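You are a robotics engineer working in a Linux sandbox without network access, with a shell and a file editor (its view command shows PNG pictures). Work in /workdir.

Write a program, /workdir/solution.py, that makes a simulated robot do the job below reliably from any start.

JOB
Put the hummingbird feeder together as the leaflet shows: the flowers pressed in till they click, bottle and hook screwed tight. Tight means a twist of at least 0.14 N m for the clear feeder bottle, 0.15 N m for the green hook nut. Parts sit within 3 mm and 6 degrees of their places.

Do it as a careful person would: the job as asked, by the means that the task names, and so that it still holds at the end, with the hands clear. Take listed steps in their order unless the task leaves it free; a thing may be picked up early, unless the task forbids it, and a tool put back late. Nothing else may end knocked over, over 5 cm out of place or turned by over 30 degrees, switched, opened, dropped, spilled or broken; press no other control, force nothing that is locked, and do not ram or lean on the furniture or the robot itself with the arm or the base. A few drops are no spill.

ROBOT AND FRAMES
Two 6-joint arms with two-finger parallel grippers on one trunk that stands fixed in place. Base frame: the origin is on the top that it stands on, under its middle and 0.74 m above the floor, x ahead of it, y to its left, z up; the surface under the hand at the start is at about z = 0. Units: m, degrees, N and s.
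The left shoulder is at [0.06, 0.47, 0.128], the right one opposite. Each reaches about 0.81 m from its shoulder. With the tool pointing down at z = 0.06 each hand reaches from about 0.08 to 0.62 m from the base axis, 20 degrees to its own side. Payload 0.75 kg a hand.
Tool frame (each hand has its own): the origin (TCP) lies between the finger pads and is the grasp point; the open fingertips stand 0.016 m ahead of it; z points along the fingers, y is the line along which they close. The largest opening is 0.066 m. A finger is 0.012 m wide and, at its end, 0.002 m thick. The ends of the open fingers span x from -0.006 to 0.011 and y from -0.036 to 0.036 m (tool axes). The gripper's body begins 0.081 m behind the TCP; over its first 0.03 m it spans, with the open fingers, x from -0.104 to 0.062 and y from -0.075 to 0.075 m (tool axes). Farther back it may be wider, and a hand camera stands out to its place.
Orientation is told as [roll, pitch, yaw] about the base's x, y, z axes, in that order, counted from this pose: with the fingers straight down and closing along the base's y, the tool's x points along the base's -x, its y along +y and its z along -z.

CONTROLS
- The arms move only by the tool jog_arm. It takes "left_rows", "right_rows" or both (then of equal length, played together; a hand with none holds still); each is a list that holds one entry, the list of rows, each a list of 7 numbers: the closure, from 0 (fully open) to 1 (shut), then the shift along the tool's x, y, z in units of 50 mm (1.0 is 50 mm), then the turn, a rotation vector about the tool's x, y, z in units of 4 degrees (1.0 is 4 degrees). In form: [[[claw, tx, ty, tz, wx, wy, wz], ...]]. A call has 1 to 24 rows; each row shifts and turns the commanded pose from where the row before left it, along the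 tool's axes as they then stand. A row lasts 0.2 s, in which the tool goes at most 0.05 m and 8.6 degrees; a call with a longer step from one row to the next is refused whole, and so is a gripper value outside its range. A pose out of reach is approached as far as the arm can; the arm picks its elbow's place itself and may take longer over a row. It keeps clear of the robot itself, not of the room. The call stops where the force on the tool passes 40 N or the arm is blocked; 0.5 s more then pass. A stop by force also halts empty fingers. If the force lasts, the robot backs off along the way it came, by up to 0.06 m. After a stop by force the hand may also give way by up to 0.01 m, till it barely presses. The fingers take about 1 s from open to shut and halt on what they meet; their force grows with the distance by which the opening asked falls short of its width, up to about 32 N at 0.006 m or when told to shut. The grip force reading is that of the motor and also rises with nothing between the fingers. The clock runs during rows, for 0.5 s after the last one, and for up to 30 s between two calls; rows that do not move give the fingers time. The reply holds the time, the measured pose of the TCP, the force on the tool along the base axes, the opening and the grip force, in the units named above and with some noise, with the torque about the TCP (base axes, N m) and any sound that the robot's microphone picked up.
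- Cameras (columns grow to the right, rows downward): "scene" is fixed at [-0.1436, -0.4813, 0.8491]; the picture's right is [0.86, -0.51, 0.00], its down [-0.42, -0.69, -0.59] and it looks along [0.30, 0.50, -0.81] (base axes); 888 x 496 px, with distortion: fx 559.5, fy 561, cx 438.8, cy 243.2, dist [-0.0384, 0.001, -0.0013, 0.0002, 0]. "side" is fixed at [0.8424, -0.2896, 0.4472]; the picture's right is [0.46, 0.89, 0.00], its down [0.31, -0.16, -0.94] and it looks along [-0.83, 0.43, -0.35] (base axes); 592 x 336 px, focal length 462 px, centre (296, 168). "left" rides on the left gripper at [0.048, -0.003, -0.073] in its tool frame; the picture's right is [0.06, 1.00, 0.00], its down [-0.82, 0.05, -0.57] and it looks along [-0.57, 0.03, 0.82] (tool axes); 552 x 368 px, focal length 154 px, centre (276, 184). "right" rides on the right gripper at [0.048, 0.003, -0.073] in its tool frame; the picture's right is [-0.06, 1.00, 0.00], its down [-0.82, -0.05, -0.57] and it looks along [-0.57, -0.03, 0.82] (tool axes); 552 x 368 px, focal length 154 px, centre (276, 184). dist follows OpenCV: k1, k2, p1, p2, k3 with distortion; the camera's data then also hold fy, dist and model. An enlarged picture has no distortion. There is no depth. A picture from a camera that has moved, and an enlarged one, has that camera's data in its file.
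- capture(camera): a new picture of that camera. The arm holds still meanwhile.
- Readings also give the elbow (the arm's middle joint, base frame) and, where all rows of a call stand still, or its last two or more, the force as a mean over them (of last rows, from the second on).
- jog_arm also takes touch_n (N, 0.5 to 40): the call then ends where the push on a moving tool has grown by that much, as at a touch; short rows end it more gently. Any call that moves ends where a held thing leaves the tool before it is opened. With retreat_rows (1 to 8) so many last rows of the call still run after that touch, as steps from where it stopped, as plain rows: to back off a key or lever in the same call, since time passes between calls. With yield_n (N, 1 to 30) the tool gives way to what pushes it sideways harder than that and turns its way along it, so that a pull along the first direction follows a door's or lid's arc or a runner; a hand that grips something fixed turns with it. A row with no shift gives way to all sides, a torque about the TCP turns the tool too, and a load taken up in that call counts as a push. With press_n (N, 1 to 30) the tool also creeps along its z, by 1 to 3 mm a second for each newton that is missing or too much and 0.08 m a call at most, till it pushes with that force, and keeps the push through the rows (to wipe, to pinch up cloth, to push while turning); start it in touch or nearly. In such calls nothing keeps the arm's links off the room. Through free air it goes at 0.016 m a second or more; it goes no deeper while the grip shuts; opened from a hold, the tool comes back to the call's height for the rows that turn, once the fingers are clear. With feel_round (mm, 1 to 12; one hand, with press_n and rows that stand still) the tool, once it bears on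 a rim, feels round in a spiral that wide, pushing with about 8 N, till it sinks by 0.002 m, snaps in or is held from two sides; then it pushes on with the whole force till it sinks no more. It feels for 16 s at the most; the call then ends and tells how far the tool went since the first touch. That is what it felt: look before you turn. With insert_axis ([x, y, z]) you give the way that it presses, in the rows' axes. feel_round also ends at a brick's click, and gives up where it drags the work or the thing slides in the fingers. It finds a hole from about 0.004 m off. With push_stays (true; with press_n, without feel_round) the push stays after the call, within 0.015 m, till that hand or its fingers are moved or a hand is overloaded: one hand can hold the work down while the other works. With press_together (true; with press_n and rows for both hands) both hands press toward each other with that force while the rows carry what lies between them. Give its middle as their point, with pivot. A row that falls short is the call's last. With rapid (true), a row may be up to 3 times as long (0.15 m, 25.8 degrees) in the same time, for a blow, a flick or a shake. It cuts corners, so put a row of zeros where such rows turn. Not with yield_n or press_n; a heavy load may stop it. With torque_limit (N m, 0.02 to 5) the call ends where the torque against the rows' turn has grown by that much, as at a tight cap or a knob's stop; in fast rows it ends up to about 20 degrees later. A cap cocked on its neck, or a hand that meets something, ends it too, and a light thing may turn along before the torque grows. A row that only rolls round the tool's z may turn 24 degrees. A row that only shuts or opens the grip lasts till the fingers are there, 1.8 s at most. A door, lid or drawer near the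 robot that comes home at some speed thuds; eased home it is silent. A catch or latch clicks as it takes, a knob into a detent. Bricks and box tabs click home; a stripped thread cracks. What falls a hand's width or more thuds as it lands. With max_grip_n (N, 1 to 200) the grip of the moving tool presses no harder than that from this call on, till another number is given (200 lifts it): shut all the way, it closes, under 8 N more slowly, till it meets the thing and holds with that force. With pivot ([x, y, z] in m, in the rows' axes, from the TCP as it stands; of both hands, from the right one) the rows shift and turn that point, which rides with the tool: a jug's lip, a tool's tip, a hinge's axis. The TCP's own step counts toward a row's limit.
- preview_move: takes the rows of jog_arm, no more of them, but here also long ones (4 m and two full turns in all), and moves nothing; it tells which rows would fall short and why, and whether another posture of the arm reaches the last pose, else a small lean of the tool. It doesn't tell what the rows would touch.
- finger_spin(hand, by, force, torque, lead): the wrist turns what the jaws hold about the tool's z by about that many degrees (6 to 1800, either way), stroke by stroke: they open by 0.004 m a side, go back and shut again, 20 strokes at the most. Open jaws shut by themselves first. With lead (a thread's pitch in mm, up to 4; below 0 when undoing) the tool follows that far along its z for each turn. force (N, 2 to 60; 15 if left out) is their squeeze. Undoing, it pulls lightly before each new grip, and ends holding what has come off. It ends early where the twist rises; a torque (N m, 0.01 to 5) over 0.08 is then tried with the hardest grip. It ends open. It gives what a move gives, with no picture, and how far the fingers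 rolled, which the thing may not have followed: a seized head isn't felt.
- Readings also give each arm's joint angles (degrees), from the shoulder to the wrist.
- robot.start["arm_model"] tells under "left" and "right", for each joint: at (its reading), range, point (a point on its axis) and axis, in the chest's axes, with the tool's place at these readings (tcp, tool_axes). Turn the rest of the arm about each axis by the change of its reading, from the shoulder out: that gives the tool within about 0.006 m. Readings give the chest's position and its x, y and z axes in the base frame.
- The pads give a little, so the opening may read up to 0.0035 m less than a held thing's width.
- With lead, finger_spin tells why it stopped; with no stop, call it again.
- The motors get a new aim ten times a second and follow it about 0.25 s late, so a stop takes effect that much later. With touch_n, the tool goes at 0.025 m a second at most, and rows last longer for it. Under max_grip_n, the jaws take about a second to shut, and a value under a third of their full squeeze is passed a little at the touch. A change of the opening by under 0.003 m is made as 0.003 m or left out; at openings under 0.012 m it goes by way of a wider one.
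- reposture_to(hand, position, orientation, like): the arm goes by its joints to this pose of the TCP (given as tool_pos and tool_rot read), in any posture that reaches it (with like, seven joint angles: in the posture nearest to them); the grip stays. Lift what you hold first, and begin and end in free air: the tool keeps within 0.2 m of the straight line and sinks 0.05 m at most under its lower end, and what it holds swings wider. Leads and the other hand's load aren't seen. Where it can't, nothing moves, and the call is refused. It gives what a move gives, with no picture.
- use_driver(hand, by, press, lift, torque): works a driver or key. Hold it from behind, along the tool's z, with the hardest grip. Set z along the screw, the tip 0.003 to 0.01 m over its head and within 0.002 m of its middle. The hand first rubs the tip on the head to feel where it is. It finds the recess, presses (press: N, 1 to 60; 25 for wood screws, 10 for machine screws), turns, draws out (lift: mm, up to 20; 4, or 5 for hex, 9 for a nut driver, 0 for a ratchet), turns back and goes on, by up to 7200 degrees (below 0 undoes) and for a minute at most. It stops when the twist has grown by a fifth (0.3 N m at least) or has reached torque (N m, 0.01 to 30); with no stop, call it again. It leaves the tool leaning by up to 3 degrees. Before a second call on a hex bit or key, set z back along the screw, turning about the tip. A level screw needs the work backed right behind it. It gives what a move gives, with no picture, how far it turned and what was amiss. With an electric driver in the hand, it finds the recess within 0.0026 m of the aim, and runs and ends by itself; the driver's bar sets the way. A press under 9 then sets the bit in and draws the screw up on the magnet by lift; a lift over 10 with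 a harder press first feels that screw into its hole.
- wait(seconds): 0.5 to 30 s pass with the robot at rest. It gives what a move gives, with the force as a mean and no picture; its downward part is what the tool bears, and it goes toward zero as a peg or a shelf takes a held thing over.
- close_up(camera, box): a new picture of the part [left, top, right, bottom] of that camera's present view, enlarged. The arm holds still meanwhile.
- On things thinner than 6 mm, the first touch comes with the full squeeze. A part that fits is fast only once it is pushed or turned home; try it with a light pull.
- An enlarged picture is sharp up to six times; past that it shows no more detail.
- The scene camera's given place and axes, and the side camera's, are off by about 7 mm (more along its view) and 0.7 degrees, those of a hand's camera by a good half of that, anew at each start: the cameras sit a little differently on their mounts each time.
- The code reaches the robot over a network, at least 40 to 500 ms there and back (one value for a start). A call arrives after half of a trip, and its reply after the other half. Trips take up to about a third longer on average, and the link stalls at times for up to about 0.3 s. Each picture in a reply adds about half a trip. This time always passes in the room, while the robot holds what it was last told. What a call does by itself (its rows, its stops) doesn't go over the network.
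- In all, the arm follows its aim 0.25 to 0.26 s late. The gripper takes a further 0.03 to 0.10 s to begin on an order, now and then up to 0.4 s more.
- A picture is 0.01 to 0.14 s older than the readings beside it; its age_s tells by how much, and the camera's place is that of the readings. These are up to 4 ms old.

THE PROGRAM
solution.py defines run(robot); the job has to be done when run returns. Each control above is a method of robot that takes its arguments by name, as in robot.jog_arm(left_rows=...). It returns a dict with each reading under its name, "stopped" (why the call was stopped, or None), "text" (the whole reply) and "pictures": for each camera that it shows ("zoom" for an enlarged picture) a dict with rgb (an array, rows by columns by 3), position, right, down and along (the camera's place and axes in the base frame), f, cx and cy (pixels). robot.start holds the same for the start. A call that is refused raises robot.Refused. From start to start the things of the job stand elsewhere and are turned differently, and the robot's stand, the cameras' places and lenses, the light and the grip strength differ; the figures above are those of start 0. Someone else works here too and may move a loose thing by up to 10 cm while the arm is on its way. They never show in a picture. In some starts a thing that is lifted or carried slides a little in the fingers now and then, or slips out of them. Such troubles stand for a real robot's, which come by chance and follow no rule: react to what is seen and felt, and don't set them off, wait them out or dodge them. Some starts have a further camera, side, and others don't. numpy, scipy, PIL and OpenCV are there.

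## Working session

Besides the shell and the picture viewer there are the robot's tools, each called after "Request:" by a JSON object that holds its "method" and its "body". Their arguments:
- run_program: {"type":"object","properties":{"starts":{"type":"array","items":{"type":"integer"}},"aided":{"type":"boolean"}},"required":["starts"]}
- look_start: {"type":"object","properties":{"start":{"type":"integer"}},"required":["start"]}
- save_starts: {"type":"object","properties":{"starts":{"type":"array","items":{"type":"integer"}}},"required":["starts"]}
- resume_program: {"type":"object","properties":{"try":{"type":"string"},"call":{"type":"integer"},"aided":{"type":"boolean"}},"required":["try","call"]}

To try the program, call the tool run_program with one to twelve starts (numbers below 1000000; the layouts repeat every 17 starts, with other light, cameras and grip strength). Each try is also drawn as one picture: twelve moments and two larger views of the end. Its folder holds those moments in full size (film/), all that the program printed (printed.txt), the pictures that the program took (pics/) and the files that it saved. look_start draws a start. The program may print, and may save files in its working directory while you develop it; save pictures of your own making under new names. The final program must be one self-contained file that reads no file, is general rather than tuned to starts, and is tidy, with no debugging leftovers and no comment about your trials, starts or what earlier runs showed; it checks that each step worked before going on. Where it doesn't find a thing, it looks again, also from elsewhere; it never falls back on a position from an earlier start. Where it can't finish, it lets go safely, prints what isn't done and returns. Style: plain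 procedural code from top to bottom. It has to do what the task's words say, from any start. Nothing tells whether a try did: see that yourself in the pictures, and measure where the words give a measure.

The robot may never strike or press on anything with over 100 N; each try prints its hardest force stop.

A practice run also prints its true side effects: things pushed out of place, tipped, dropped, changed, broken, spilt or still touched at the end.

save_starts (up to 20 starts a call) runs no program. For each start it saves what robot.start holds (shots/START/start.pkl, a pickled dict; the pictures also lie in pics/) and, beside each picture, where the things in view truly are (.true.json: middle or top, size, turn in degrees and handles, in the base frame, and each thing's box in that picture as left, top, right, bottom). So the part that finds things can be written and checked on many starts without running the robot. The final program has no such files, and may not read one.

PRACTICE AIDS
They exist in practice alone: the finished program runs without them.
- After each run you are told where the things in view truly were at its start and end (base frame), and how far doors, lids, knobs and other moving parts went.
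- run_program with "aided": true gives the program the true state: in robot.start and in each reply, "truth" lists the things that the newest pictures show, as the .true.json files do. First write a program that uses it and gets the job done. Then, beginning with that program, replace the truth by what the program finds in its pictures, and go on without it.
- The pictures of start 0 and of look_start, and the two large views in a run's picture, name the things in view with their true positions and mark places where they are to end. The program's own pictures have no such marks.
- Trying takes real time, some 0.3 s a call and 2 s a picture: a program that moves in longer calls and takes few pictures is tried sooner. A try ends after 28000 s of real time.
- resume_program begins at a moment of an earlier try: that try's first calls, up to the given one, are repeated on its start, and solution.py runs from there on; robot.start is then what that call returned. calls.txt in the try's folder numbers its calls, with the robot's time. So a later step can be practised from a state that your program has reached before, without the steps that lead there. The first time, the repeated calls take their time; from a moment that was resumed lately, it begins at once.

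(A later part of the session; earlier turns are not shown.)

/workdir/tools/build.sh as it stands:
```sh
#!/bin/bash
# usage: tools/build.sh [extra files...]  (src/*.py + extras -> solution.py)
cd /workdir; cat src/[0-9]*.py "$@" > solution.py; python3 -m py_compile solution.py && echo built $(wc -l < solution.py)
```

View /workdir/pics/a.png

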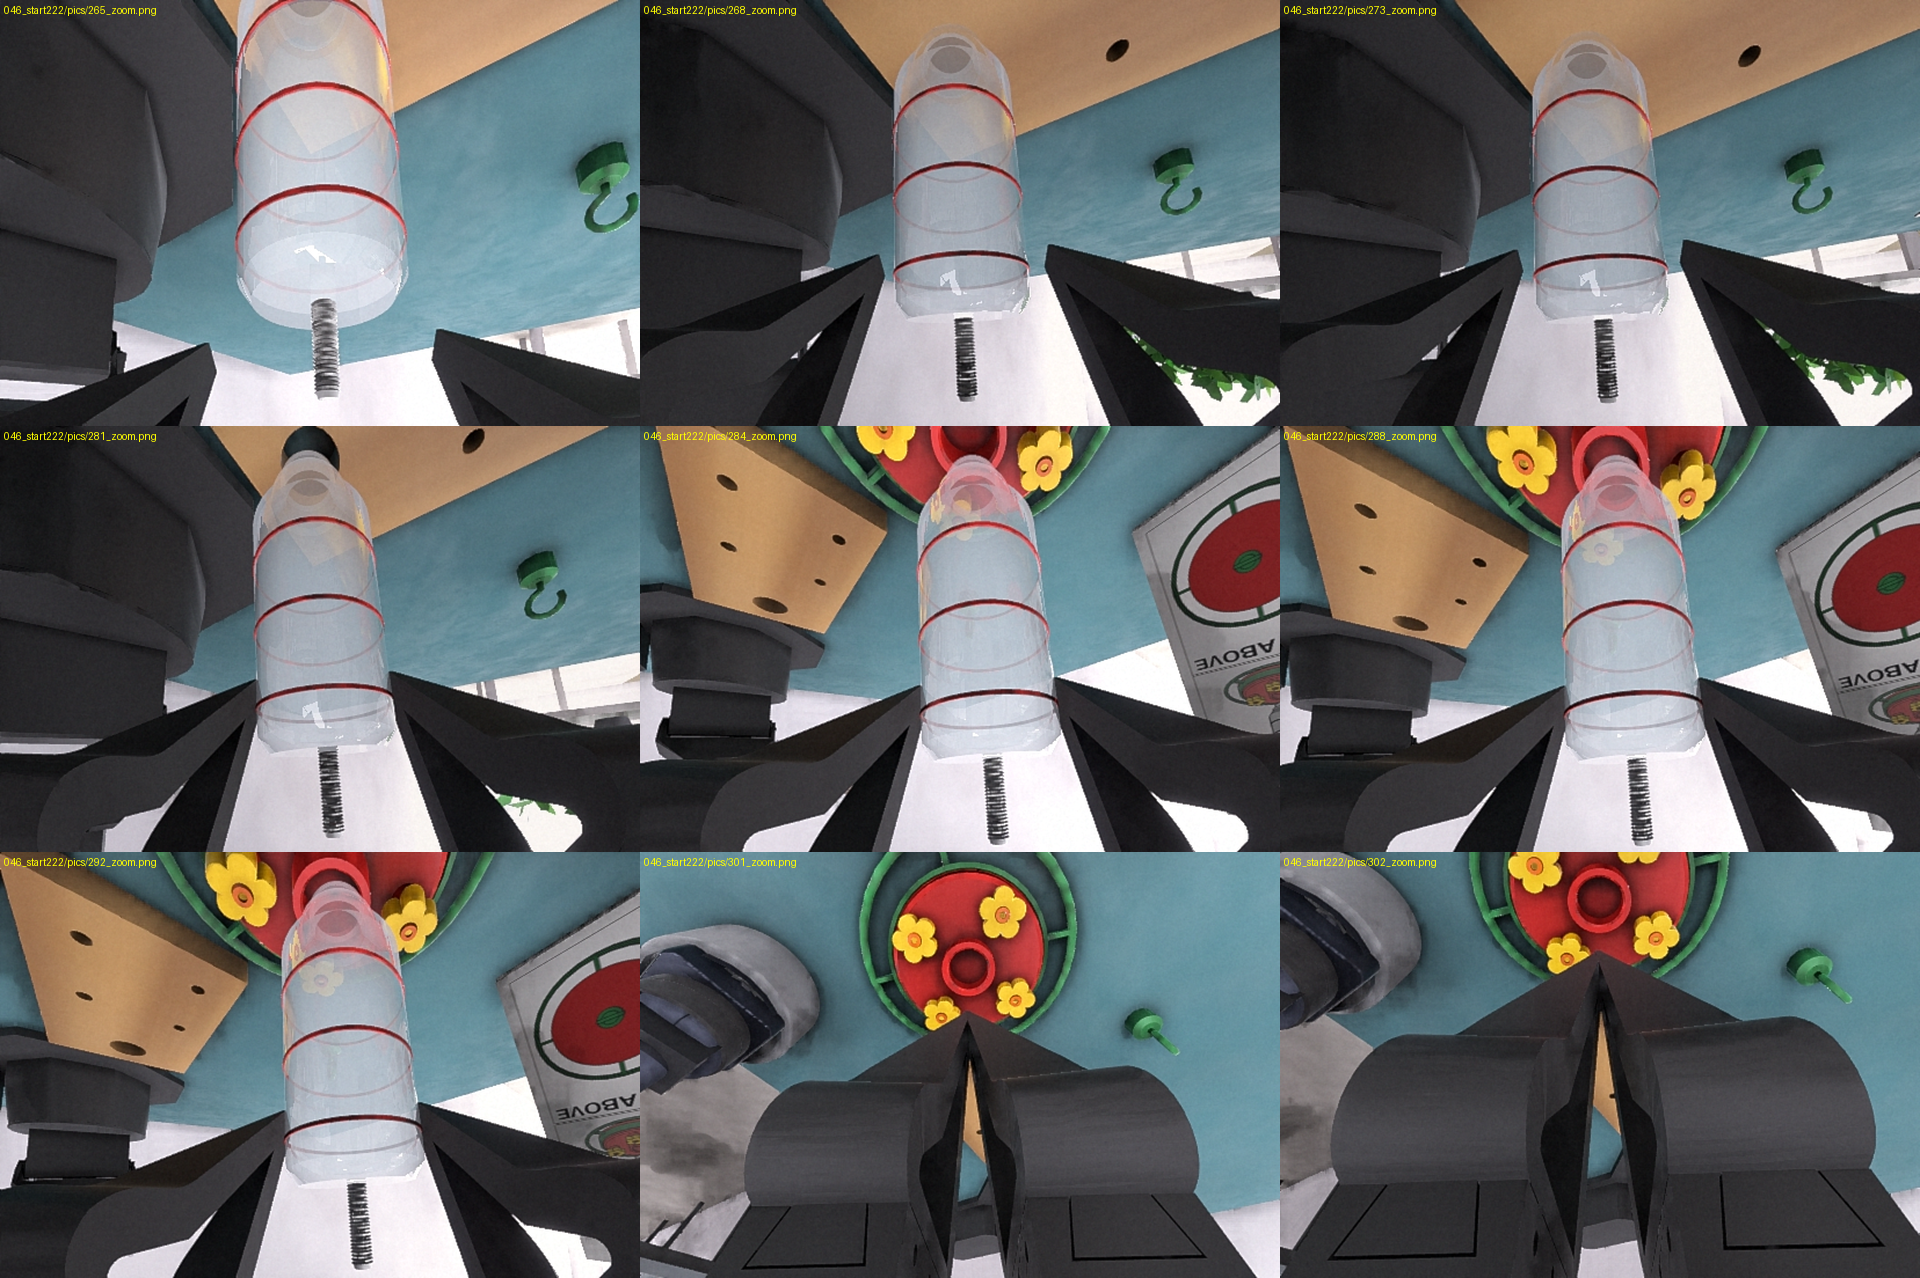

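```bash
cd /workdir && cat src/20_vision.py | sed -n 1,299p
```

```text
# ---------------------------------------------------------------- pictures

def camera_of(picture):
    axes = np.array([picture["right"], picture["down"], picture["along"]], float).T
    return pose(picture["position"], Rotation.from_matrix(axes).as_matrix())


def view_of(picture, camera, balance=1.0):
    """A picture with its camera's pose (x right, y down, z along)."""
    rgb = cv2.GaussianBlur(picture["rgb"].astype(np.float32), (0, 0), 0.8)
    return {"camera": camera, "rgb": np.float32(rgb * balance), "root": np.sqrt(rgb + 10), "colours": {},
            "focal": np.array([picture["f"], picture.get("fy", picture["f"])]),
            "centre": np.array([picture["cx"], picture["cy"]]) - 0.5, "hidden": np.zeros(rgb.shape[:2], np.float32),
            "k1": float(picture["dist"][0]) if picture.get("dist") is not None else 0.0}


def balance_of(picture):
    """Gains that take away the camera's colour cast, judged by the teal table top."""
    rgb = picture["rgb"].reshape(-1, 3).astype(float) + 1
    table = rgb[(rgb[:, 1:].min(1) > 1.15 * rgb[:, 0]) & (rgb[:, 2] > 0.8 * rgb[:, 1]) & (rgb[:, 1] > 40)]
    if len(table) < 0.03 * len(rgb):
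        return np.ones(3)
    gains = np.array([0.63, 1.0, 1.11]) / np.median(table / table[:, 1:2], axis=0)
    return np.clip(gains ** [0.6, 1.0, 1.0], 0.75, 1.3)


def project(view, points):
    """Pixels and depths of points."""
    p = place(inverse(view["camera"]), points)
    xy = p[..., :2] / np.maximum(p[..., 2:], 1e-3)
    xy = xy * (1 + view["k1"] * np.minimum((xy ** 2).sum(-1, keepdims=True), 2.0))
    return xy * view["focal"] + view["centre"], p[..., 2]


def sample(image, pixels):
    flat = pixels.reshape(-1, 2).astype(np.float32)
    padded = np.concatenate([flat, np.zeros((-len(flat) % 512, 2), np.float32)]).reshape(-1, 512, 2)
    values = cv2.remap(image, padded, None, cv2.INTER_LINEAR, borderMode=cv2.BORDER_REPLICATE)
    return values.reshape((-1,) + image.shape[2:])[:len(flat)].reshape(pixels.shape[:-1] + image.shape[2:])


def inside(view, pixels, margin=2):
    h, w = view["rgb"].shape[:2]
    return (pixels >= margin).all(-1) & (pixels[..., 0] < w - 1 - margin) & (pixels[..., 1] < h - 1 - margin)


def ramp(x, low, high):
    return np.clip((x - low) / (high - low), 0, 1)


def colour(view, name):
    """How much each pixel looks like that colour (red, green, yellow, wood, table or pale), from 0 to 1."""
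    if name not in view["colours"]:
        r, g, b = np.moveaxis(view["rgb"], -1, 0)
        total = r + g + b + 20
        if name == "red":
            m = ramp((r - g) / total, 0.02, 0.14) * ramp((r - 2 * g + b) / np.maximum(r - g, 5), 0.35, 0.65)
        elif name == "green":
            m = ramp((g - b) / total, 0.0, 0.06) * ramp((g - r) / total, 0.03, 0.10)
        elif name == "yellow":
            m = ramp((g - b) / total, 0.135, 0.2) * ramp((r - g) / total, -0.07, -0.03)
        elif name == "wood":
            m = ramp((r - b) / total, 0.08, 0.16) * ramp((g - b) / total, 0.03, 0.07)
        elif name == "table":
            m = ramp((b - r) / total, 0.04, 0.09) * ramp((g - r) / total, 0.03, 0.07) * ramp((g - b) / total, 0.06, 0.0)
        else:
            low, high = view["rgb"].min(-1), view["rgb"].max(-1)
            m = ramp(low / (high + 5), 0.66, 0.80) * ramp(low, 55, 85)
        view["colours"][name] = m.astype(np.float32)
    return view["colours"][name]


# ---------------------------------------------------------------- fitting a shape to a picture

GOOD_FIT = {"dish": 0.5, "ring": 0.45, "flower": 0.5, "bottle": 0.48, "roof": 0.55, "nut": 0.5}


def blocked(shape, eye, ends, shrink):
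    """Which straight lines from the eye to the ends (in the shape's frame) pass through its solids."""
    x, y, z0, z1, outer, inner = shape["solids"].T
    d = ends - eye
    dz = np.where(np.abs(d[:, 2:]) < 1e-9, 1e-9, d[:, 2:])
    ta, tb = (z0 + shrink - eye[2]) / dz, (z1 - shrink - eye[2]) / dz
    t0, t1 = np.maximum(np.minimum(ta, tb), 0), np.minimum(np.maximum(ta, tb), 1)
    ox, oy, dx, dy = eye[0] - x, eye[1] - y, d[:, :1], d[:, 1:2]
    nearest = np.clip(-(ox * dx + oy * dy) / np.maximum(dx * dx + dy * dy, 1e-12), t0, np.maximum(t0, t1))
    least, first, last = [np.hypot(ox + dx * t, oy + dy * t) for t in (nearest, t0, t1)]
    return ((t1 > t0) & (least < outer - shrink) & (np.maximum(first, last) > inner + shrink)).any(1)


def outline(shape, where, view, others=()):
    """The edges that this view shows, in the shape's frame, and on which side of each the background lies."""
    eye = place(inverse(where), view["camera"][:3, 3])
    middle, along, offset, kind = np.split(shape["edges"], [3, 6, 7], axis=1)
    across = unit(np.cross(along, middle - eye))
    points = middle + offset * across
    sight = unit(points - eye)
    seen = ~blocked(shape, eye, points - sight * 0.6 * MM, 0.3 * MM)
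    seen &= np.linalg.norm(np.cross(along, sight), axis=1) > 0.25
    pixels, depth = project(view, place(where, points))
    seen &= inside(view, pixels, 3) & (depth > 0.01) & (sample(view["hidden"], pixels) < 0.5)
    for other, other_where in others:
        into = inverse(other_where) @ where
        seen &= ~blocked(other, place(into, eye), place(into, points - sight * 2 * MM), -0.7 * MM)
    points, along, across, sight, kind = [a[seen] for a in (points, along, across, sight, kind[:, 0])]
    solid = [blocked(shape, eye, points + sight * 0.3 + across * side * MM * (1 + 0.3 / size(eye)), 0.0)
             for side in (1, -1)]
    return {"points": points, "along": along, "across": across, "kind": kind,
            "side": (solid[1].astype(float) - solid[0]) * (kind == STEP)}


def edge_lines(view, where, edges):
    """Each edge's pixel, its normal in the picture and the pixels to a metre along that normal."""
    pixels, ahead, beside = [project(view, place(where, edges["points"] + step * 1e-4))[0]
                             for step in (0.0, edges["along"], edges["across"])]
    normal = unit(ahead - pixels)[:, ::-1] * [-1, 1]
    scale = ((beside - pixels) * normal).sum(1) / 1e-4
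    return pixels, normal * np.sign(scale)[:, None], np.abs(scale)


def nearest_edges(view, edges, pixels, normal, reach, tint=None):
    """How many pixels along its normal each edge seems to lie, and how clear it is there."""
    half = int(np.clip(np.ceil(reach.max()), 4, 40))
    steps = np.arange(-half - 1, half + 2)[None, :] * np.maximum(reach / half, 0.7)[:, None]
    line = pixels[:, None] + normal[:, None] * steps[..., None]
    beside = (normal[:, ::-1] * [-1, 1])[:, None] * 1.5
    profile = sum(sample(colour(view, tint) if tint else view["root"], line + beside * k) for k in (-1, 0, 1)) / 3
    if tint:
        strength = np.maximum((profile[:, :-2] - profile[:, 2:]) * edges["side"][:, None], 0) * 4
    else:
        redness = profile[:, 1:-1, 0] - profile[:, 1:-1, 1]
        strength = np.where(edges["kind"][:, None] == RED_LINE, (redness - redness.min(1, keepdims=True)) * 0.7,
                            np.linalg.norm(profile[:, :-2] - profile[:, 2:], axis=-1) * 1.6)
    valid = inside(view, line[:, 2:-2]) & (sample(view["hidden"], line[:, 2:-2]) < 0.5)
    mid, before, after = strength[:, 1:-1], strength[:, :-2], strength[:, 2:]
    peak = (mid >= before) & (mid > after) & valid & (mid > 0.3)
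    shift = 0.5 * (before - after) / np.minimum(before - 2 * mid + after, -1e-6)
    spots = steps[:, 2:-2] + np.clip(shift, -0.5, 0.5) * (steps[:, 1:2] - steps[:, :1])
    merit = peak * np.minimum(mid, 2.0) * np.exp(-2.0 * (spots / np.maximum(reach, 2.5)[:, None]) ** 2)
    best = (np.arange(len(pixels)), merit.argmax(1))
    return spots[best], np.minimum(mid[best], 1.0) * peak[best]


def nudge(where, step):
    return pose(where[:3, 3] + step[:3], turn(step[3:]) @ where[:3, :3])


def pull_onto_edges(view, where, edges, reach, prior, slack, tint=None):
    """Move a pose till the edges lie on the picture's. Returns it and the share of edges that match.

    slack tells how far the pose may be from the prior: metres along and degrees about the axes of the view's frame.
    """
    stiff = 1 / np.r_[slack[:3], np.radians(slack[3:])] ** 2
    for _ in range(4):
        pixels, normal, scale = edge_lines(view, where, edges)
        gap, clear = nearest_edges(view, edges, pixels, normal, reach * scale, tint)
        slopes = np.stack([((project(view, place(nudge(where, e * 1e-5), edges["points"]))[0] - pixels) * normal).sum(1)
                           for e in np.eye(6)], 1) / 1e-5
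        spread = np.maximum(0.35 * reach * scale, 0.7)
        step = np.zeros(6)
        for width in (2.5, 1.5, 1.0):
            weight = 0.1 * clear / (1 + ((gap - slopes @ step) / (spread * width)) ** 2) ** 2 / spread ** 2
            step = np.linalg.solve(slopes.T @ (slopes * weight[:, None]) + np.diag(stiff),
                                   slopes.T @ (gap * weight) + stiff * difference(where, prior))
        where = nudge(where, step)
    return where, float(np.mean((clear > 0.4) & (np.abs(gap - slopes @ step) < np.maximum(0.3 * MM * scale, 0.9))))


def fit(shape, where, view, reaches, slack, others=(), prior=None, by_colour=False):
    """Fit a shape to the picture, searching less and less far; by_colour uses only the outline of its colour."""
    prior, share = where if prior is None else prior, 0.0
    tint = shape["colour"] if by_colour else None
    for reach in reaches:
        edges = outline(shape, where, view, others)
        if by_colour:
            edges = {key: value[edges["side"] != 0] for key, value in edges.items()}
        if len(edges["points"]) < 20:
            return where, 0.0
        where, share = pull_onto_edges(view, where, edges, reach * MM, prior, slack, tint)
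    return where, share


def edge_support(shape, where, view, others=()):
    """Mean clearness of the picture's edges right on the shape's edges."""
    edges = outline(shape, where, view, others)
    if len(edges["points"]) < 20:
        return 0.0
    pixels, normal, scale = edge_lines(view, where, edges)
    gap, clear = nearest_edges(view, edges, pixels, normal, 1.5 * MM * scale)
    return float(np.mean(clear * np.exp(-(gap / np.maximum(0.9 * MM * scale, 1.0)) ** 2)))


def best_turned(shape, where, view, others, span):
    """The pose turned about the part's axis to where its edges suit the picture best."""
    count = int(min(span, shape["period"] / 2) / shape["yaw_step"])
    turned = [where @ pose(rotation=spin(k * shape["yaw_step"])) for k in sorted(range(-count, count + 1), key=abs)]
    return max(turned, key=lambda t: edge_support(shape, t, view, others))


def by_spokes(shape, where, view):
    """A part's pose, turned about its axis to where the picture shows the spokes if it is the ring."""
    if shape is not RING:
        return where
    angles = np.arange(-25.0, 25.1, 0.5)
    points = np.array([bearing(angle + 90 * k) * radius + UP * 3
                       for angle in angles for k in range(4) for radius in (65, 68, 71)]) * MM
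    pixels, depth = project(view, place(where, points))
    shown = inside(view, pixels) & (depth > 0.01) & (sample(view["hidden"], pixels) < 0.5)
    shown &= ~blocked(RING, place(inverse(where), view["camera"][:3, 3]), points, -1.5 * MM)
    green = (sample(colour(view, "green"), pixels) * shown).reshape(len(angles), -1).sum(1)
    merit = np.convolve(green, [-1] * 6 + [0] * 2 + [12 / 7] * 7 + [0] * 2 + [-1] * 6, "valid") / 12
    if merit.max() < 1.5:
        return where
    return where @ pose(rotation=spin(np.mean(angles[11:-11][merit > 0.8 * merit.max()])))


def with_yaw_of(where, other):
    """A pose turned about its own axis to match another's."""
    return pose(where[:3, 3], swing(other[:3, 2], where[:3, 2]) @ other[:3, :3])


def fit_near(shape, where, view, slack, others=()):
    """Fit a shape whose pose is known to a few millimetres and degrees."""
    rough = fit(shape, where, view, (5, 2.5), slack, others)[0]
    if shape["period"]:
        rough = best_turned(shape, rough, view, others, 3 * shape["yaw_step"])
    return fit(shape, rough, view, (2, 1.2, 1), slack, others, with_yaw_of(where, rough))


def fit_afresh(shape, where, view, slack, others=()):
    """Fit a shape whose place is known to a centimetre and whose yaw is not known."""
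    guide, seat = shape.get("guide", (shape, np.eye(4)))
    rough = fit(guide, where @ seat, view, (10, 5), slack, others, by_colour=True)[0] @ inverse(seat)
    if shape is FLOWER or shape is NUT:
        turned = [fit(shape, rough @ pose(rotation=spin(a)), view, (3,), slack, others, by_colour=True)[0]
                  for a in np.arange(-shape["period"] / 2, shape["period"] / 2, 2 * shape["yaw_step"])]
        rough = max(turned, key=lambda t: edge_support(shape, t, view, others))
    elif shape["period"]:
        rough = best_turned(shape, fit(shape, rough, view, (3, 1.5), slack, others)[0], view, others, 180)
    return fit(shape, rough, view, (3, 1.5, 1), slack, others, with_yaw_of(where, rough))


def fit_loosely(shape, starts, view):
    """Fit a part that may have slid or tipped a little from one of these poses. Returns its pose or None."""
    found, share = fit(shape, starts[0], view, (3, 1.5, 1), (3 * MM, 3 * MM, 3 * MM, 4.0, 4.0, 8.0))
    wide = (0.01, 0.01, 0.01, 10.0, 10.0, 15.0)
    for where in starts:
        if share < GOOD_FIT[shape["name"]] + 0.15 + 0.15 * (len(starts) > 1):
            again = fit(shape, where, view, (12, 6, 3), wide, by_colour=shape is not BOTTLE)[0]
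            found, share = max((found, share), fit(shape, again, view, (3, 1.5, 1), wide), key=lambda entry: entry[1])
    return by_spokes(shape, found, view) if share > GOOD_FIT[shape["name"]] else None


# For a fallen part: the tilts and turns about its axis that are tried, the height of its middle, how far to search.
FALLS = {"ring": ((0, 12), (0,), 0.005, (12, 6)), "flower": ((0, 38, 90, 180), (0, 18, 36, 54), 0.0125, (9, 4, 2)),
         "bottle": ((70, 90, 112), (0,), 0.08, (30, 15, 6)), "roof": ((0, 15), (0,), 0.01, (14, 6)),
         "nut": ((0, 103), (0, 90, 180, 270), 0.009, (12, 5))}


def middle_of(shape, where):
    return place(where, UP * FALLS[shape["name"]][2])


def fit_fallen(shape, middle, view):
    """Fit a part that may lie any way round with its middle at about that point."""
    tilts, turns, height, reaches = FALLS[shape["name"]]
    slack = (0.03, 0.03, 0.008 + 0.2 * height, 12, 12, 15)
    starts = [pose(middle, spin(way) @ turn([0, np.radians(tilt), 0]) @ spin(own)) @ pose(-UP * height)
              for tilt in tilts for own in turns for way in range(0, 360 if 0 < tilt < 180 else 30, 30)]
    rough = [fit(shape, start, view, reaches, slack, by_colour=True) for start in starts]
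    rough.sort(key=lambda entry: -entry[1])
    rough = [best_turned(shape, where, view, (), 45) if shape is RING else where for where, _ in rough[:16]]
    return max((fit(shape, where, view, (3, 2, 1.2, 1), slack) for where in rough), key=lambda entry: entry[1])


def likely_places(shape, view, middle, reach, count):
    """The places round a middle where the picture's colours best suit a standing part, with their scores."""
    pitch = 3 * MM if reach < 0.2 else 4 * MM
    border = max(mark[1] for mark in shape["marks"]) * MM
    steps = np.arange(-reach - border, reach + border + pitch / 2, pitch)
    grid = np.stack(np.broadcast_arrays(middle[0] + steps[:, None], middle[1] + steps[None, :], shape["rest"]), -1)
    score = np.zeros(grid.shape[:2], np.float32)
    for tint, radius, height, weight in shape["marks"]:
        pixels, depth = project(view, grid + UP * height * MM)
        shown = inside(view, pixels) & (depth > 0.02) & (sample(view["hidden"], pixels) < 0.5)
        circle = np.zeros((2 * int(radius * MM / pitch) + 5,) * 2, np.float32)
        distance = np.hypot(*(np.indices(circle.shape) - len(circle) // 2)) * pitch
        circle[:] = np.maximum(1 - np.abs(distance - radius * MM) / pitch, 0)
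        found, counted = [cv2.filter2D(np.float32(a), -1, circle / circle.sum(), borderType=cv2.BORDER_CONSTANT)
                          for a in (sample(colour(view, tint), pixels) * shown, shown)]
        score += weight * found / np.maximum(counted, 0.6)
    score[np.abs(grid - grid.mean((0, 1))).max(-1) > reach] = -1
    places = []
    for _ in range(count):
        at = np.unravel_index(score.argmax(), score.shape)
        places.append((float(score[at]), grid[at]))
        score[np.linalg.norm(grid - grid[at], axis=-1) < max(0.035, shape["solids"][:, 4].max())] = -1
    return places
```

```bash
cd /workdir && cat tools/dev.py; cat tools/debug.py; for n in 273 281 284 288 292 301; do cat runs/046_start222/pics/${n}_zoom.json; echo; done
```

```text
import pickle,json,glob,sys,os
for _f in sorted(glob.glob('/workdir/src/[0-9]*.py')): exec(compile(open(_f).read(),_f,'exec'))
np.set_printoptions(precision=2,suppress=True,linewidth=200)
def draw(shape,where,view,img=None,col=(255,255,255),others=(),k=1.5):
    if img is None: img=cv2.resize(np.clip(view['rgb'],0,255).astype(np.uint8),None,fx=k,fy=k,interpolation=cv2.INTER_CUBIC)
    e=outline(shape,where,view,others); px=project(view,place(where,e['points']))[0]
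    for q,sd,kd in zip(px,e['side'],e['kind']): cv2.circle(img,(int((q[0]+.5)*k),int((q[1]+.5)*k)),1,(0,255,255) if sd else (0,0,255) if kd else col,-1)
    return img
def sheet(ims,path,cols=3,w=600):
    ims=[cv2.resize(i,(w,int(w*2/3))) if abs(i.shape[1]/i.shape[0]-1.5)<.02 else np.vstack([cv2.resize(i,(w,int(w*i.shape[0]/i.shape[1]))),np.zeros((int(w*2/3)-int(w*i.shape[0]/i.shape[1]),w,3),np.uint8)]) for i in ims]
    while len(ims)%cols: ims.append(ims[0]*0)
    cv2.imwrite(path,np.vstack([np.hstack(ims[i:i+cols]) for i in range(0,len(ims),cols)])[...,::-1])
SH={'dish':DISH,'ring':RING,'flower':FLOWER,'bottle':BOTTLE,'roof':ROOF,'nut':NUT}
def kind_of(name):
    for k in ('dish','ring','flower','bottle','roof','nut'):
        if k in name and 'board' not in name and 'leaflet' not in name: return k
def truth_of(s):
    T=[]
    for f in sorted(glob.glob(f'/workdir/shots/{s}/pics/*.true.json')):
        j=json.load(open(f))
        for t in (j if isinstance(j,list) else j.get('things',j)):
            if not any(t['name']==u['name'] and size(np.array(t['centre'])-u['centre'])<.005 for u in T): T.append(t)
    return T


# ======== DEV WRAPPER (not part of the final program)
import pickle as _pk, traceback as _tb, re as _re, sys as _sys
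np.set_printoptions(precision=1, suppress=True, linewidth=200)
_S = {'n': 0, 'call': 0, 'views': [], 'fits': [], 'truth': {}, 'log': [], 't': 0.0}
def _say(*a):
    _S['log'].append(f"[{_S['call']} {_S['t']:.0f}s] " + ' '.join(str(x) for x in a))
def _track(T):
    K = _S.setdefault('known', {})
    for t in T:
        c = np.array(t['centre']); old = K.setdefault(t['name'], [])
        if not any(size(c - o) < .006 for o in old):
            _say('   TRUTH', t['name'], c * 1e3, 'yaw', t.get('yaw'), 'tilt', t.get('tilt'))
            if 'flower' in t['name']: old.append(c)
            else: old[:] = [c]
class _Robot:
    def __init__(s, r): s._r = r; s.start = r.start; s.Refused = r.Refused
    def __getattr__(s, k):
        f = getattr(s._r, k)
        def g(**kw):
            r = f(**kw); _S['call'] += 1; _S['t'] = r.get('clock', _S['t'])
            if r.get('truth'): _S['truth'] = r['truth']; _track(r['truth'])
            opts = {a: b for a, b in kw.items() if not a.endswith('_rows') and a not in ('camera', 'box', 'insert_axis')}
            txt = r.get('text', '')
            extra = [l for l in txt.split('\n') if not _re.match(r'\s*(clock|left|right|chest)[ _:]', l) and l.strip()]
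            if k not in ('capture', 'close_up') and (set(opts) - {'max_grip_n'} or r.get('stopped') or 'sound' in txt.lower() or 'heard' in txt.lower()):
                h = kw.get('hand') or ('left' if 'left_rows' in kw else 'right')
                _say('  CALL', k, opts, 'stopped:', r.get('stopped'), 'F', r.get(h + '_ft_force'), 'M', r.get(h + '_moment'), 'w', r.get(h + '_width'), '|', ' / '.join(extra)[:400])
            for l in txt.split('\n'):
                if 'leant' in l or 'bumped' in l or 'struck' in l: _say('  LEANT', l[:150]); print('LEANT', _S['call'], l[:120])
                if 'out of reach' in l: _say('  SHORT', l[:6], l[l.find(':'):][:150])
            _S['last'] = r
            return r
        return g
_look, _fit, _level, _check, _trim, _find_mount, _run = look, fit, level, check_both, trim, find_mount, run
def look(arm, around=None):
    v = _look(arm, around); _S['n'] += 1; v['n'] = _S['n']
    _S['views'].append(dict(n=_S['n'], call=_S['call'], hand=arm['hand'], pic=_S['last']['pictures'].get('zoom') or _S['last']['pictures'][arm['hand']], camera=v['camera'], balance=arm['balance'],
        hidden=np.packbits(v['hidden'] > .5), mount=arm['mount'], width=arm['width'], truth=_S['last'].get('truth'), fits=[], by=_sys._getframe(1).f_code.co_name))
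    return v
def fit(shape, where, view, reaches, slack, others=(), prior=None, by_colour=False):
    w, sh = _fit(shape, where, view, reaches, slack, others, prior, by_colour)
    if 'n' in view and not by_colour and reaches[-1] <= 1:
        _S['views'][view['n'] - 1]['fits'].append((shape['name'], where, w, sh, [(s['name'], t) for s, t in others], slack, {k: v for k, v in shape.items() if k != 'guide'} if shape['name'] == 'dish' else None))
        d = difference(where if prior is None else prior, w)
        _say(f"v{view['n']} fit {shape['name']} {sh:.2f} moved", d[:3] * 1e3, np.degrees(d[3:]), 'at', w[:3, 3] * 1e3, f'tilt {angle_between(w[:3,2],UP):.1f}')
    return w, sh
def level(arm, shape, where, height):
    w = _level(arm, shape, where, height)
    if w is where: _say('   GATED', shape['name'], where[:3, 3] * 1e3, f'tilt {tilt_of(where):.1f}')
    return w
def check_both(cell, arm, seat):
    off = _check(cell, arm, seat); _say('   OFF', off * 1e3, f"rel tilt {angle_between(held_parts(arm)[0][1][:3,2], cell['at']['dish'][:3,2]):.1f}", 'offsets', np.degrees(arm['offsets'])); return off
def trim(arm, goal, point=(0.0, 0.0, TIP), *a, **k):
    c = _S['call']; e0 = place(goal, point) - place(true_pose(arm), point); ok = _trim(arm, goal, point, *a, **k)
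    _say('   trim', ok, _S['call'] - c, e0 * 1e3, '->', (place(goal, point) - place(true_pose(arm), point)) * 1e3); return ok
def find_mount(arm):
    ok = _find_mount(arm); _say('mount', arm['hand'], ok, difference(arm['given_mount'], arm['mount'])[:3] * 1e3); return ok
_inspect = inspect
def inspect(cell, arm, shape, seat):
    f = _inspect(cell, arm, shape, seat); _say('   INSPECT', shape['name'], None if f is None else ((f[:3, 3] - seat[:3, 3]) * 1e3, round(angle_between(f[:3, 2], UP), 1))); return f
def _freeze(cell, name=None, args=()):
    c = {k: v for k, v in cell.items() if k not in ('robot', 'arms', 'feeder', 'fitted')}
    c['fitted'] = [(s['name'], t) for s, t in cell['fitted']]
    c['arms'] = {h: {k: ((v[0]['name'], v[1]) if k == 'held' and v else v) for k, v in a.items() if k != 'robot'} for h, a in cell['arms'].items()}
    c['side'] = 'side' in cell['robot'].start['pictures']
    c['_entry'] = (name, [('arm', x['hand']) if isinstance(x, dict) and 'hand' in x else ('shape', x['name']) if isinstance(x, dict) else ('v', x) for x in args])
    _pk.dump(c, open(f"ck_{_S['call']}.pkl", 'wb'))
def _thaw(robot, path):
    c = _pk.load(open(path, 'rb')); c['robot'] = robot; c.setdefault('surveyed', True); c.setdefault('failures', 0); c.setdefault('seat', None); [a.setdefault('leeway', 0.0) for a in c['arms'].values()]; c.setdefault('loose', None); c.setdefault('span', (-0.07, 0.31)); c.setdefault('working', 'right'); c.setdefault('bare', np.ones(MAP.shape[:2], bool)); f, c['fitted'], c['feeder'] = c['fitted'], [], DISH
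    robot.start = {**robot.start, 'pictures': {k: None for k in ('scene', 'side')[:1 + c['side']]}}
    for n, t in f: add_to_feeder(c, SHAPES[n], t)
    for a in c['arms'].values():
        a['robot'] = robot
        if a['held']: a['held'] = (SHAPES[a['held'][0]], a['held'][1])
    return c
def _named(name):
    f = globals()[name]
    def g(*a, **k):
        _say('==', name, *[x['name'] if 'name' in x else x.get('hand', '') for x in a if isinstance(x, dict)])
        if name.startswith('put_') and name not in ('put_down', 'put_aside'): _freeze(a[0])
        elif name in ('screw_nut',): _freeze(a[0], name, a[1:])
        try: return f(*a, **k)
        except Trouble as e: _say('!! TROUBLE in', name, e); raise
    globals()[name] = g
_follow = follow; _S['follow'] = []
def follow(arm, path, **o):
    q, p = arm['joints'], arm['play']; _S['aims'] = None; r = _follow(arm, path, **o)
    _S['follow'].append(dict(call=_S['call'], t=_S['t'], by=_sys._getframe(1).f_code.co_name, hand=arm['hand'], q=q, play=p, asked=path[-1] - q, cmd=_S['aims'][-1] - q - p, went=arm['joints'] - q, J=chain(arm, q)[1], F=arm['force']))
    if arm['force'][2] > 5: _say('   TOUCHED', _sys._getframe(1).f_code.co_name, _sys._getframe(3).f_code.co_name, arm['force'])
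    return r
_drive = drive
def drive(arm, aims, rest=2, **o):
    _S['aims'] = aims; return _drive(arm, aims, rest, **o)
_shift_aim, _roll = shift_aim, roll
def _f(v, n=2): return ' '.join(f'{x:.{n}f}' for x in v)
def _report(what, arm, p, q):
    tau = -chain(arm, arm['joints'])[1].T @ np.r_[arm['force'], arm['moment']]
    _say(f'   {what} went', _f((true_pose(arm)[:3, 3] - p[:3, 3]) * 1e3, 1), f'tilt {angle_between(true_pose(arm)[:3,2], p[:3,2]):.1f}', 'F', _f(arm['force'], 0), f"Mz {arm['moment'][2]:.2f} | play", _f(np.degrees(arm['play'])), '| tau', _f(tau), f"w {arm['width']*1e3:.1f}")
def shift_aim(arm, change):
    p = true_pose(arm); q = arm['joints']; r = _shift_aim(arm, change); _report('sink:' + _sys._getframe(1).f_code.co_name[:4], arm, p, q); return r
def roll(arm, degrees, pace, **o):
    p = true_pose(arm); q = arm['joints']; r = _roll(arm, degrees, pace, **o); _report(f'sink:ROLL {degrees:.0f}/{np.degrees(arm["joints"]-q)[5]:.0f} {"STOP" if r["stopped"] else ""}', arm, p, q); return r
for _n in list(globals()):
    if _n.startswith('put_') or _n in ('get_clear', 'find_to_take', 'stand_up', 'measure_fallen') or _n in ('find', 'take', 'carry_over', 'let_go', 'look_from_above', 'screw_nut', 'move_nut', 'move_feeder', 'recover', 'press_flower', 'tighten', 'regrip', 'rehearse_roof'): _named(_n)
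STEPS = [(n, globals()[f.__name__]) for n, f in STEPS]
_measure_held = measure_held
def measure_held(arm, view, *a):
    h = arm['held'][1]; ok = _measure_held(arm, view, *a); d = difference(h, arm['held'][1])
    if not ok or size(d[:3]) > 2.5 * MM or size(d[3:] - h[:3, 2] * (d[3:] @ h[:3, 2])) > .06: _say('   SLIDE', arm['held'][0]['name'], ok, d[:3] * 1e3, np.degrees(d[3:]), f"w {arm['width']*1e3:.1f}", _sys._getframe(2).f_code.co_name)
    return ok
def run(robot):
    try:
        if '_RESUME' in globals():
            _S['call'] = int(_re.findall(r'ck_(\d+)', _RESUME)[0]); cell = _thaw(_Robot(robot), _RESUME); name, args = cell.pop('_entry', (None, ()))
            if name: globals()[name](cell, *[cell['arms'][x] if k == 'arm' else SHAPES[x] if k == 'shape' else x for k, x in args])
            assemble(cell)
        else: _run(_Robot(robot))
    except SystemExit: pass
    except Exception: _say(_tb.format_exc()); print(_tb.format_exc()[-600:])
    finally:
        open('log.txt', 'w').write('\n'.join(_S['log']) + '\n'); _pk.dump(_S['views'], open('views.pkl', 'wb')); _pk.dump(_S['follow'], open('follow.pkl', 'wb'))
        print('calls', _S['call'], 'views', _S['n'], 'clock', _S['t'])

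{"position": [0.0094, -0.2741, 0.1408], "right": [0.5037, 0.8608, 0.0726], "down": [0.1406, -0.1646, 0.9763], "along": [0.8523, -0.4815, -0.204], "f": 209.9, "cx": 274.6, "cy": 249.9, "age_s": 0.036}
{"position": [0.0106, -0.2712, 0.1625], "right": [0.5242, 0.8494, 0.0622], "down": [0.1425, -0.1595, 0.9768], "along": [0.8396, -0.5031, -0.2047], "f": 217.6, "cx": 277.4, "cy": 255.1, "age_s": 0.029}
{"position": [0.0978, 0.0048, 0.1919], "right": [0.7497, 0.657, 0.0782], "down": [0.0403, -0.1633, 0.9857], "along": [0.6605, -0.7359, -0.1488], "f": 218.7, "cx": 298.6, "cy": 260.4, "age_s": 0.022}
{"position": [0.0968, 0.0058, 0.1749], "right": [0.7464, 0.6597, 0.088], "down": [0.0357, -0.1717, 0.9845], "along": [0.6646, -0.7317, -0.1516], "f": 219.3, "cx": 302.3, "cy": 261.1, "age_s": 0.022}
{"position": [0.0975, 0.0067, 0.1674], "right": [0.7424, 0.6654, 0.0773], "down": [0.035, -0.1536, 0.9875], "along": [0.669, -0.7305, -0.1373], "f": 218.2, "cx": 302.1, "cy": 259.8, "age_s": 0.042}
{"position": [0.1913, -0.0308, 0.2118], "right": [0.8362, -0.5485, -0.0096], "down": [-0.449, -0.6944, 0.5622], "along": [-0.315, -0.4658, -0.8269], "f": 216.5, "cx": 281.6, "cy": 177.0, "age_s": 0.026}
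```

```bash
cd /workdir && tools/build.sh tools/debug.py
```

```text
built 2173
```

Request:
{"method": "run_program", "body": {"starts": [222,216], "aided": true}}

```text
start 222: the program ran to its end; ended at 721 s after 478 calls; force stops 0; side effects: none; picture: runs/047_start222/film.png
truly, at the start (base frame, m): red feeder dish middle [0.168, -0.068, 0.02], turned -108.0 degrees; green perch ring middle [0.031, 0.204, 0.006], turned -67.0 degrees; red feeder roof middle [0.226, 0.152, 0.017], turned -92.0 degrees; yellow feeder flower middle [0.075, -0.194, 0.019], turned -93.0 degrees; yellow feeder flower middle [0.072, -0.254, 0.019], turned -93.0 degrees; yellow feeder flower middle [0.135, -0.197, 0.019], turned -93.0 degrees; yellow feeder flower middle [0.132, -0.257, 0.019], turned -93.0 degrees; clear feeder bottle middle [0.098, -0.324, 0.086], turned -93.0 degrees; green hook nut middle [0.271, -0.211, 0.026], turned -69.0 degrees; leaflet middle [0.413, 0.161, 0.133], turned -86.0 degrees; drying board middle [0.102, -0.259, 0.009], turned -93.0 degrees
truly, at the end (base frame, m): red feeder dish middle [0.168, -0.066, 0.02], turned -116.0 degrees; green perch ring middle [0.167, -0.066, 0.012], turned -27.0 degrees; red feeder roof middle [0.168, -0.067, 0.159], turned -113.0 degrees; yellow feeder flower middle [0.131, -0.08, 0.036], turned -113.0 degrees; yellow feeder flower middle [0.18, -0.104, 0.036], turned -128.0 degrees; yellow feeder flower middle [0.154, -0.03, 0.036], turned -144.0 degrees; yellow feeder flower middle [0.204, -0.054, 0.036], turned -95.0 degrees; clear feeder bottle middle [0.168, -0.066, 0.108], turned -105.0 degrees; green hook nut middle [0.168, -0.067, 0.202], turned 84.0 degrees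; leaflet middle [0.413, 0.161, 0.133], turned -86.0 degrees; drying board middle [0.102, -0.261, 0.009], turned -95.0 degrees
The feeder is put together.
calls 478 views 121 clock 720.5

start 216: the program ran to its end; ended at 952 s after 491 calls; force stops 0; side effects: none; picture: runs/047_start216/film.png
truly, at the start (base frame, m): red feeder dish middle [0.137, 0.058, 0.02], turned -62.0 degrees; green perch ring middle [0.035, 0.28, 0.006], turned -63.0 degrees; red feeder roof middle [0.231, 0.254, 0.017], turned -87.0 degrees; yellow feeder flower middle [0.043, -0.099, 0.019], turned -118.0 degrees; yellow feeder flower middle [0.015, -0.152, 0.019], turned -118.0 degrees; yellow feeder flower middle [0.096, -0.127, 0.019], turned -118.0 degrees; yellow feeder flower middle [0.068, -0.18, 0.019], turned -118.0 degrees; clear feeder bottle middle [0.01, -0.227, 0.086], turned -118.0 degrees; green hook nut middle [0.27, -0.091, 0.026], turned -118.0 degrees; leaflet middle [0.412, 0.262, 0.133], turned -91.0 degrees; drying board middle [0.04, -0.17, 0.009], turned -118.0 degrees
truly, at the end (base frame, m): red feeder dish middle [0.141, 0.007, 0.02], turned -66.0 degrees; green perch ring middle [0.141, 0.008, 0.012], turned -66.0 degrees; red feeder roof middle [0.142, 0.006, 0.159], turned -116.0 degrees; yellow feeder flower middle [0.127, -0.03, 0.036], turned -150.0 degrees; yellow feeder flower middle [0.154, 0.044, 0.036], turned 137.0 degrees; yellow feeder flower middle [0.177, -0.007, 0.036], turned -134.0 degrees; yellow feeder flower middle [0.104, 0.02, 0.036], turned -122.0 degrees; clear feeder bottle middle [0.141, 0.007, 0.108], turned -158.0 degrees; green hook nut middle [0.141, 0.007, 0.202], turned 42.0 degrees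; leaflet middle [0.412, 0.262, 0.133], turned -91.0 degrees; drying board middle [0.039, -0.171, 0.009], turned -118.0 degrees
The feeder is put together.
calls 491 views 123 clock 951.2
```

```bash
cd /workdir && tools/build.sh && cmp solution.py backup/solution_046.py && echo "identical to validated build"; grep -n -A45 '== put_bottle' runs/047_start222/log.txt | cut -c1-190 | tail -32; grep -A110 '== put_bottle' runs/047_start222/log.txt | grep -E 'OFF|regrip|fit dish' | cut -c1-190
```

```text
built 2048
identical to validated build
295-[245 308s]    trim True 3 [-0.9  0.7  2.2] -> [-0.  -0.3 -0.8]
296-[248 312s]    TRUTH clear feeder bottle [  97. -328.  108.] yaw -95.0 tilt 1
297-[249 312s] v81 fit bottle 0.79 moved [-1.   0.8  0.3] [0.5 0.4 0.1] at [  91.4 -328.    27.5] tilt 0.7
298-[249 312s] == carry_over  right
299-[250 318s]    TRUTH clear feeder bottle [169. -73. 135.] yaw -96.0 tilt 1
300-[251 318s] v82 fit bottle 0.77 moved [0.1 0.1 0. ] [ 0.  -0.1  0.1] at [163.7 -75.   54.5] tilt 1.1
301-[251 318s] v82 fit dish 0.90 moved [ 0.6 -0.4  0.1] [-0.2  0.   0. ] at [163.5 -73.6   0.2] tilt 0.1
302-[251 318s]    OFF [ 0.3 -1.5 26.7] rel tilt 1.0 offsets [ 0.  -0.2  0.   0.3  1.6 -0.8]
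303-[252 320s]    TRUTH clear feeder bottle [168. -71. 124.] yaw -97.0 tilt 0
304-[253 321s]    trim True 1 [ 0.4 -1.2 -1.1] -> [0.4 0.3 1. ]
305-[254 321s] v83 fit bottle 0.79 moved [ 0.1  0.1 -0. ] [ 0.1 -0.   0.1] at [164.1 -72.6  42.2] tilt 0.5
306-[254 321s] v83 fit dish 0.88 moved [0.1 0.1 0.3] [ 0.1 -0.1  0. ] at [163.4 -72.7   0.3] tilt 0.1
307-[254 321s]    OFF [ 0.5 -0.9 14.2] rel tilt 0.5 offsets [ 0.  -0.1  0.1  0.3  1.6 -0.8]
308-[257 325s]    trim True 3 [-1.1  1.3  1.1] -> [-0.1 -0.1 -0.1]
309-[258 325s] v84 fit bottle 0.80 moved [0.1 0.  0. ] [-0.  -0.1  0. ] at [164.2 -72.1  43.1] tilt 0.4
310-[258 325s] v84 fit dish 0.89 moved [ 0.4 -0.  -0.3] [ 0.  -0.1 -0. ] at [163.6 -72.9  -0.2] tilt 0.1
311-[258 325s]    OFF [ 0.4 -0.2 15.5] rel tilt 0.4 offsets [ 0.  -0.1  0.1  0.3  1.6 -0.8]
312-[259 328s]    sink:sink went -1.6 2.6 -2.8 tilt 0.4 F 0 0 1 Mz 0.00 | play -0.03 0.92 0.16 -0.28 0.14 -0.06 | tau 0.11 0.18 0.14 -0.04 -0.09 -0.00 w 49.5
313-[260 330s]    TRUTH clear feeder bottle [168. -70. 118.] yaw -97.0 tilt 1
314-[260 330s]    sink:sink went 0.3 -0.4 -2.8 tilt 0.5 F 0 -2 1 Mz -0.03 | play 0.01 1.16 0.08 -0.11 0.09 -0.45 | tau 0.38 0.69 0.05 0.19 -0.33 -0.04 w 49.5
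315-[261 331s]    sink:sink went -0.5 0.0 -2.6 tilt 0.5 F -1 -2 -0 Mz 0.00 | play 0.01 0.86 0.07 -0.25 -0.01 -0.06 | tau -0.11 0.03 -0.36 0.05 -0.31 -0.02 w 49.5
316-[262 331s] v85 fit bottle 0.72 moved [ 0.4  0.2 -0. ] [ 0.  -0.2 -0. ] at [162.3 -72.6  34.9] tilt 1.2
317-[262 331s] v85 fit dish 0.91 moved [-1.7  0.2  0.1] [ 0.  0. -0.] at [161.6 -72.8  -0. ] tilt 0.1
318-[262 331s]    OFF [0.7 0.2 7.2] rel tilt 1.3 offsets [ 0.  -0.1  0.1  0.3  1.6 -0.8]
319-[263 333s]    sink:sink went -1.1 0.6 -0.5 tilt 0.1 F 0 0 3 Mz -0.04 | play -0.00 1.14 0.00 -0.14 0.02 0.18 | tau 0.14 1.53 0.96 -0.09 -0.05 -0.02 w 49.5
320-[264 334s]    sink:sink went -0.2 -0.4 -0.2 tilt 0.3 F -1 -5 5 Mz -0.01 | play 0.03 1.28 0.07 -0.24 -0.22 0.19 | tau 0.13 2.60 0.42 -0.20 -1.11 0.09 w 49.5
321-[265 336s]    sink:ease went -0.1 -0.1 0.1 tilt 0.0 F 1 2 -1 Mz -0.04 | play -0.02 0.01 -0.01 0.03 -0.03 0.08 | tau 0.10 -0.43 0.25 -0.10 0.47 0.01 w 49.5
322-[265 336s] == regrip right
323-[268 341s]    sink:ROLL -19/-19  went 0.0 0.5 -0.2 tilt 0.3 F 1 4 0 Mz -0.02 | play 0.07 -0.75 0.14 -0.06 0.17 -0.31 | tau 0.03 -0.06 1.10 0.01 0.73 -0.02 w 66.0
324-[269 342s]    trim True 1 [ 0.8  0.  -2.3] -> [-0.4  0.7  1.3]
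325-[271 344s] v86 fit bottle 0.73 moved [ 0.9  0.8 -1.3] [ 1.3 -0.3 -0.1] at [161.7 -72.6  33. ] tilt 0.3
326-[271 344s] v86 fit dish 0.88 moved [ 0.1 -0.2 -0.4] [-0.3  0.1 -0. ] at [161.6 -73.1  -0.4] tilt 0.3
[251 318s] v82 fit dish 0.90 moved [ 0.6 -0.4  0.1] [-0.2  0.   0. ] at [163.5 -73.6   0.2] tilt 0.1
[251 318s]    OFF [ 0.3 -1.5 26.7] rel tilt 1.0 offsets [ 0.  -0.2  0.   0.3  1.6 -0.8]
[254 321s] v83 fit dish 0.88 moved [0.1 0.1 0.3] [ 0.1 -0.1  0. ] at [163.4 -72.7   0.3] tilt 0.1
[254 321s]    OFF [ 0.5 -0.9 14.2] rel tilt 0.5 offsets [ 0.  -0.1  0.1  0.3  1.6 -0.8]
[258 325s] v84 fit dish 0.89 moved [ 0.4 -0.  -0.3] [ 0.  -0.1 -0. ] at [163.6 -72.9  -0.2] tilt 0.1
[258 325s]    OFF [ 0.4 -0.2 15.5] rel tilt 0.4 offsets [ 0.  -0.1  0.1  0.3  1.6 -0.8]
[262 331s] v85 fit dish 0.91 moved [-1.7  0.2  0.1] [ 0.  0. -0.] at [161.6 -72.8  -0. ] tilt 0.1
[262 331s]    OFF [0.7 0.2 7.2] rel tilt 1.3 offsets [ 0.  -0.1  0.1  0.3  1.6 -0.8]
[265 336s] == regrip right
[271 344s] v86 fit dish 0.88 moved [ 0.1 -0.2 -0.4] [-0.3  0.1 -0. ] at [161.6 -73.1  -0.4] tilt 0.3
[271 344s]    OFF [0.1 0.4 5.8] rel tilt 0.2 offsets [ 0.  -0.2  0.1  0.3  1.5 -0.7]
[278 366s] v87 fit dish 0.87 moved [-0.9 -2.1 -0. ] [-0.1  0.1 -0. ] at [160.9 -74.1   0. ] tilt 0.2
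[278 366s]    OFF [0.  0.4 3.1] rel tilt 0.2 offsets [ 0.  -0.2  0.1  0.3  1.4 -0.7]
[278 366s] == regrip right
[288 394s] v88 fit dish 0.89 moved [-0.6 -0.8  0.2] [0. 0. 0.] at [160.5 -74.6   0.3] tilt 0.1
[288 394s]    OFF [0.1 0.4 0.2] rel tilt 0.3 offsets [ 0.  -0.2  0.1  0.3  1.4 -0.7]
[288 394s] == regrip right
[298 413s] v89 fit dish 0.90 moved [ 1.  -1.6 -0.2] [ 0.  -0.1  0. ] at [161.7 -76.1  -0. ] tilt 0.1
[298 413s]    OFF [0.4 0.2 0. ] rel tilt 0.2 offsets [ 0.  -0.2  0.1  0.3  1.4 -0.7]
[314 437s] v90 fit dish 0.92 moved [-0.4  0.2 -0. ] [ 0.4 -0.1 -0. ] at [161.2 -75.9  -0. ] tilt 0.4
```

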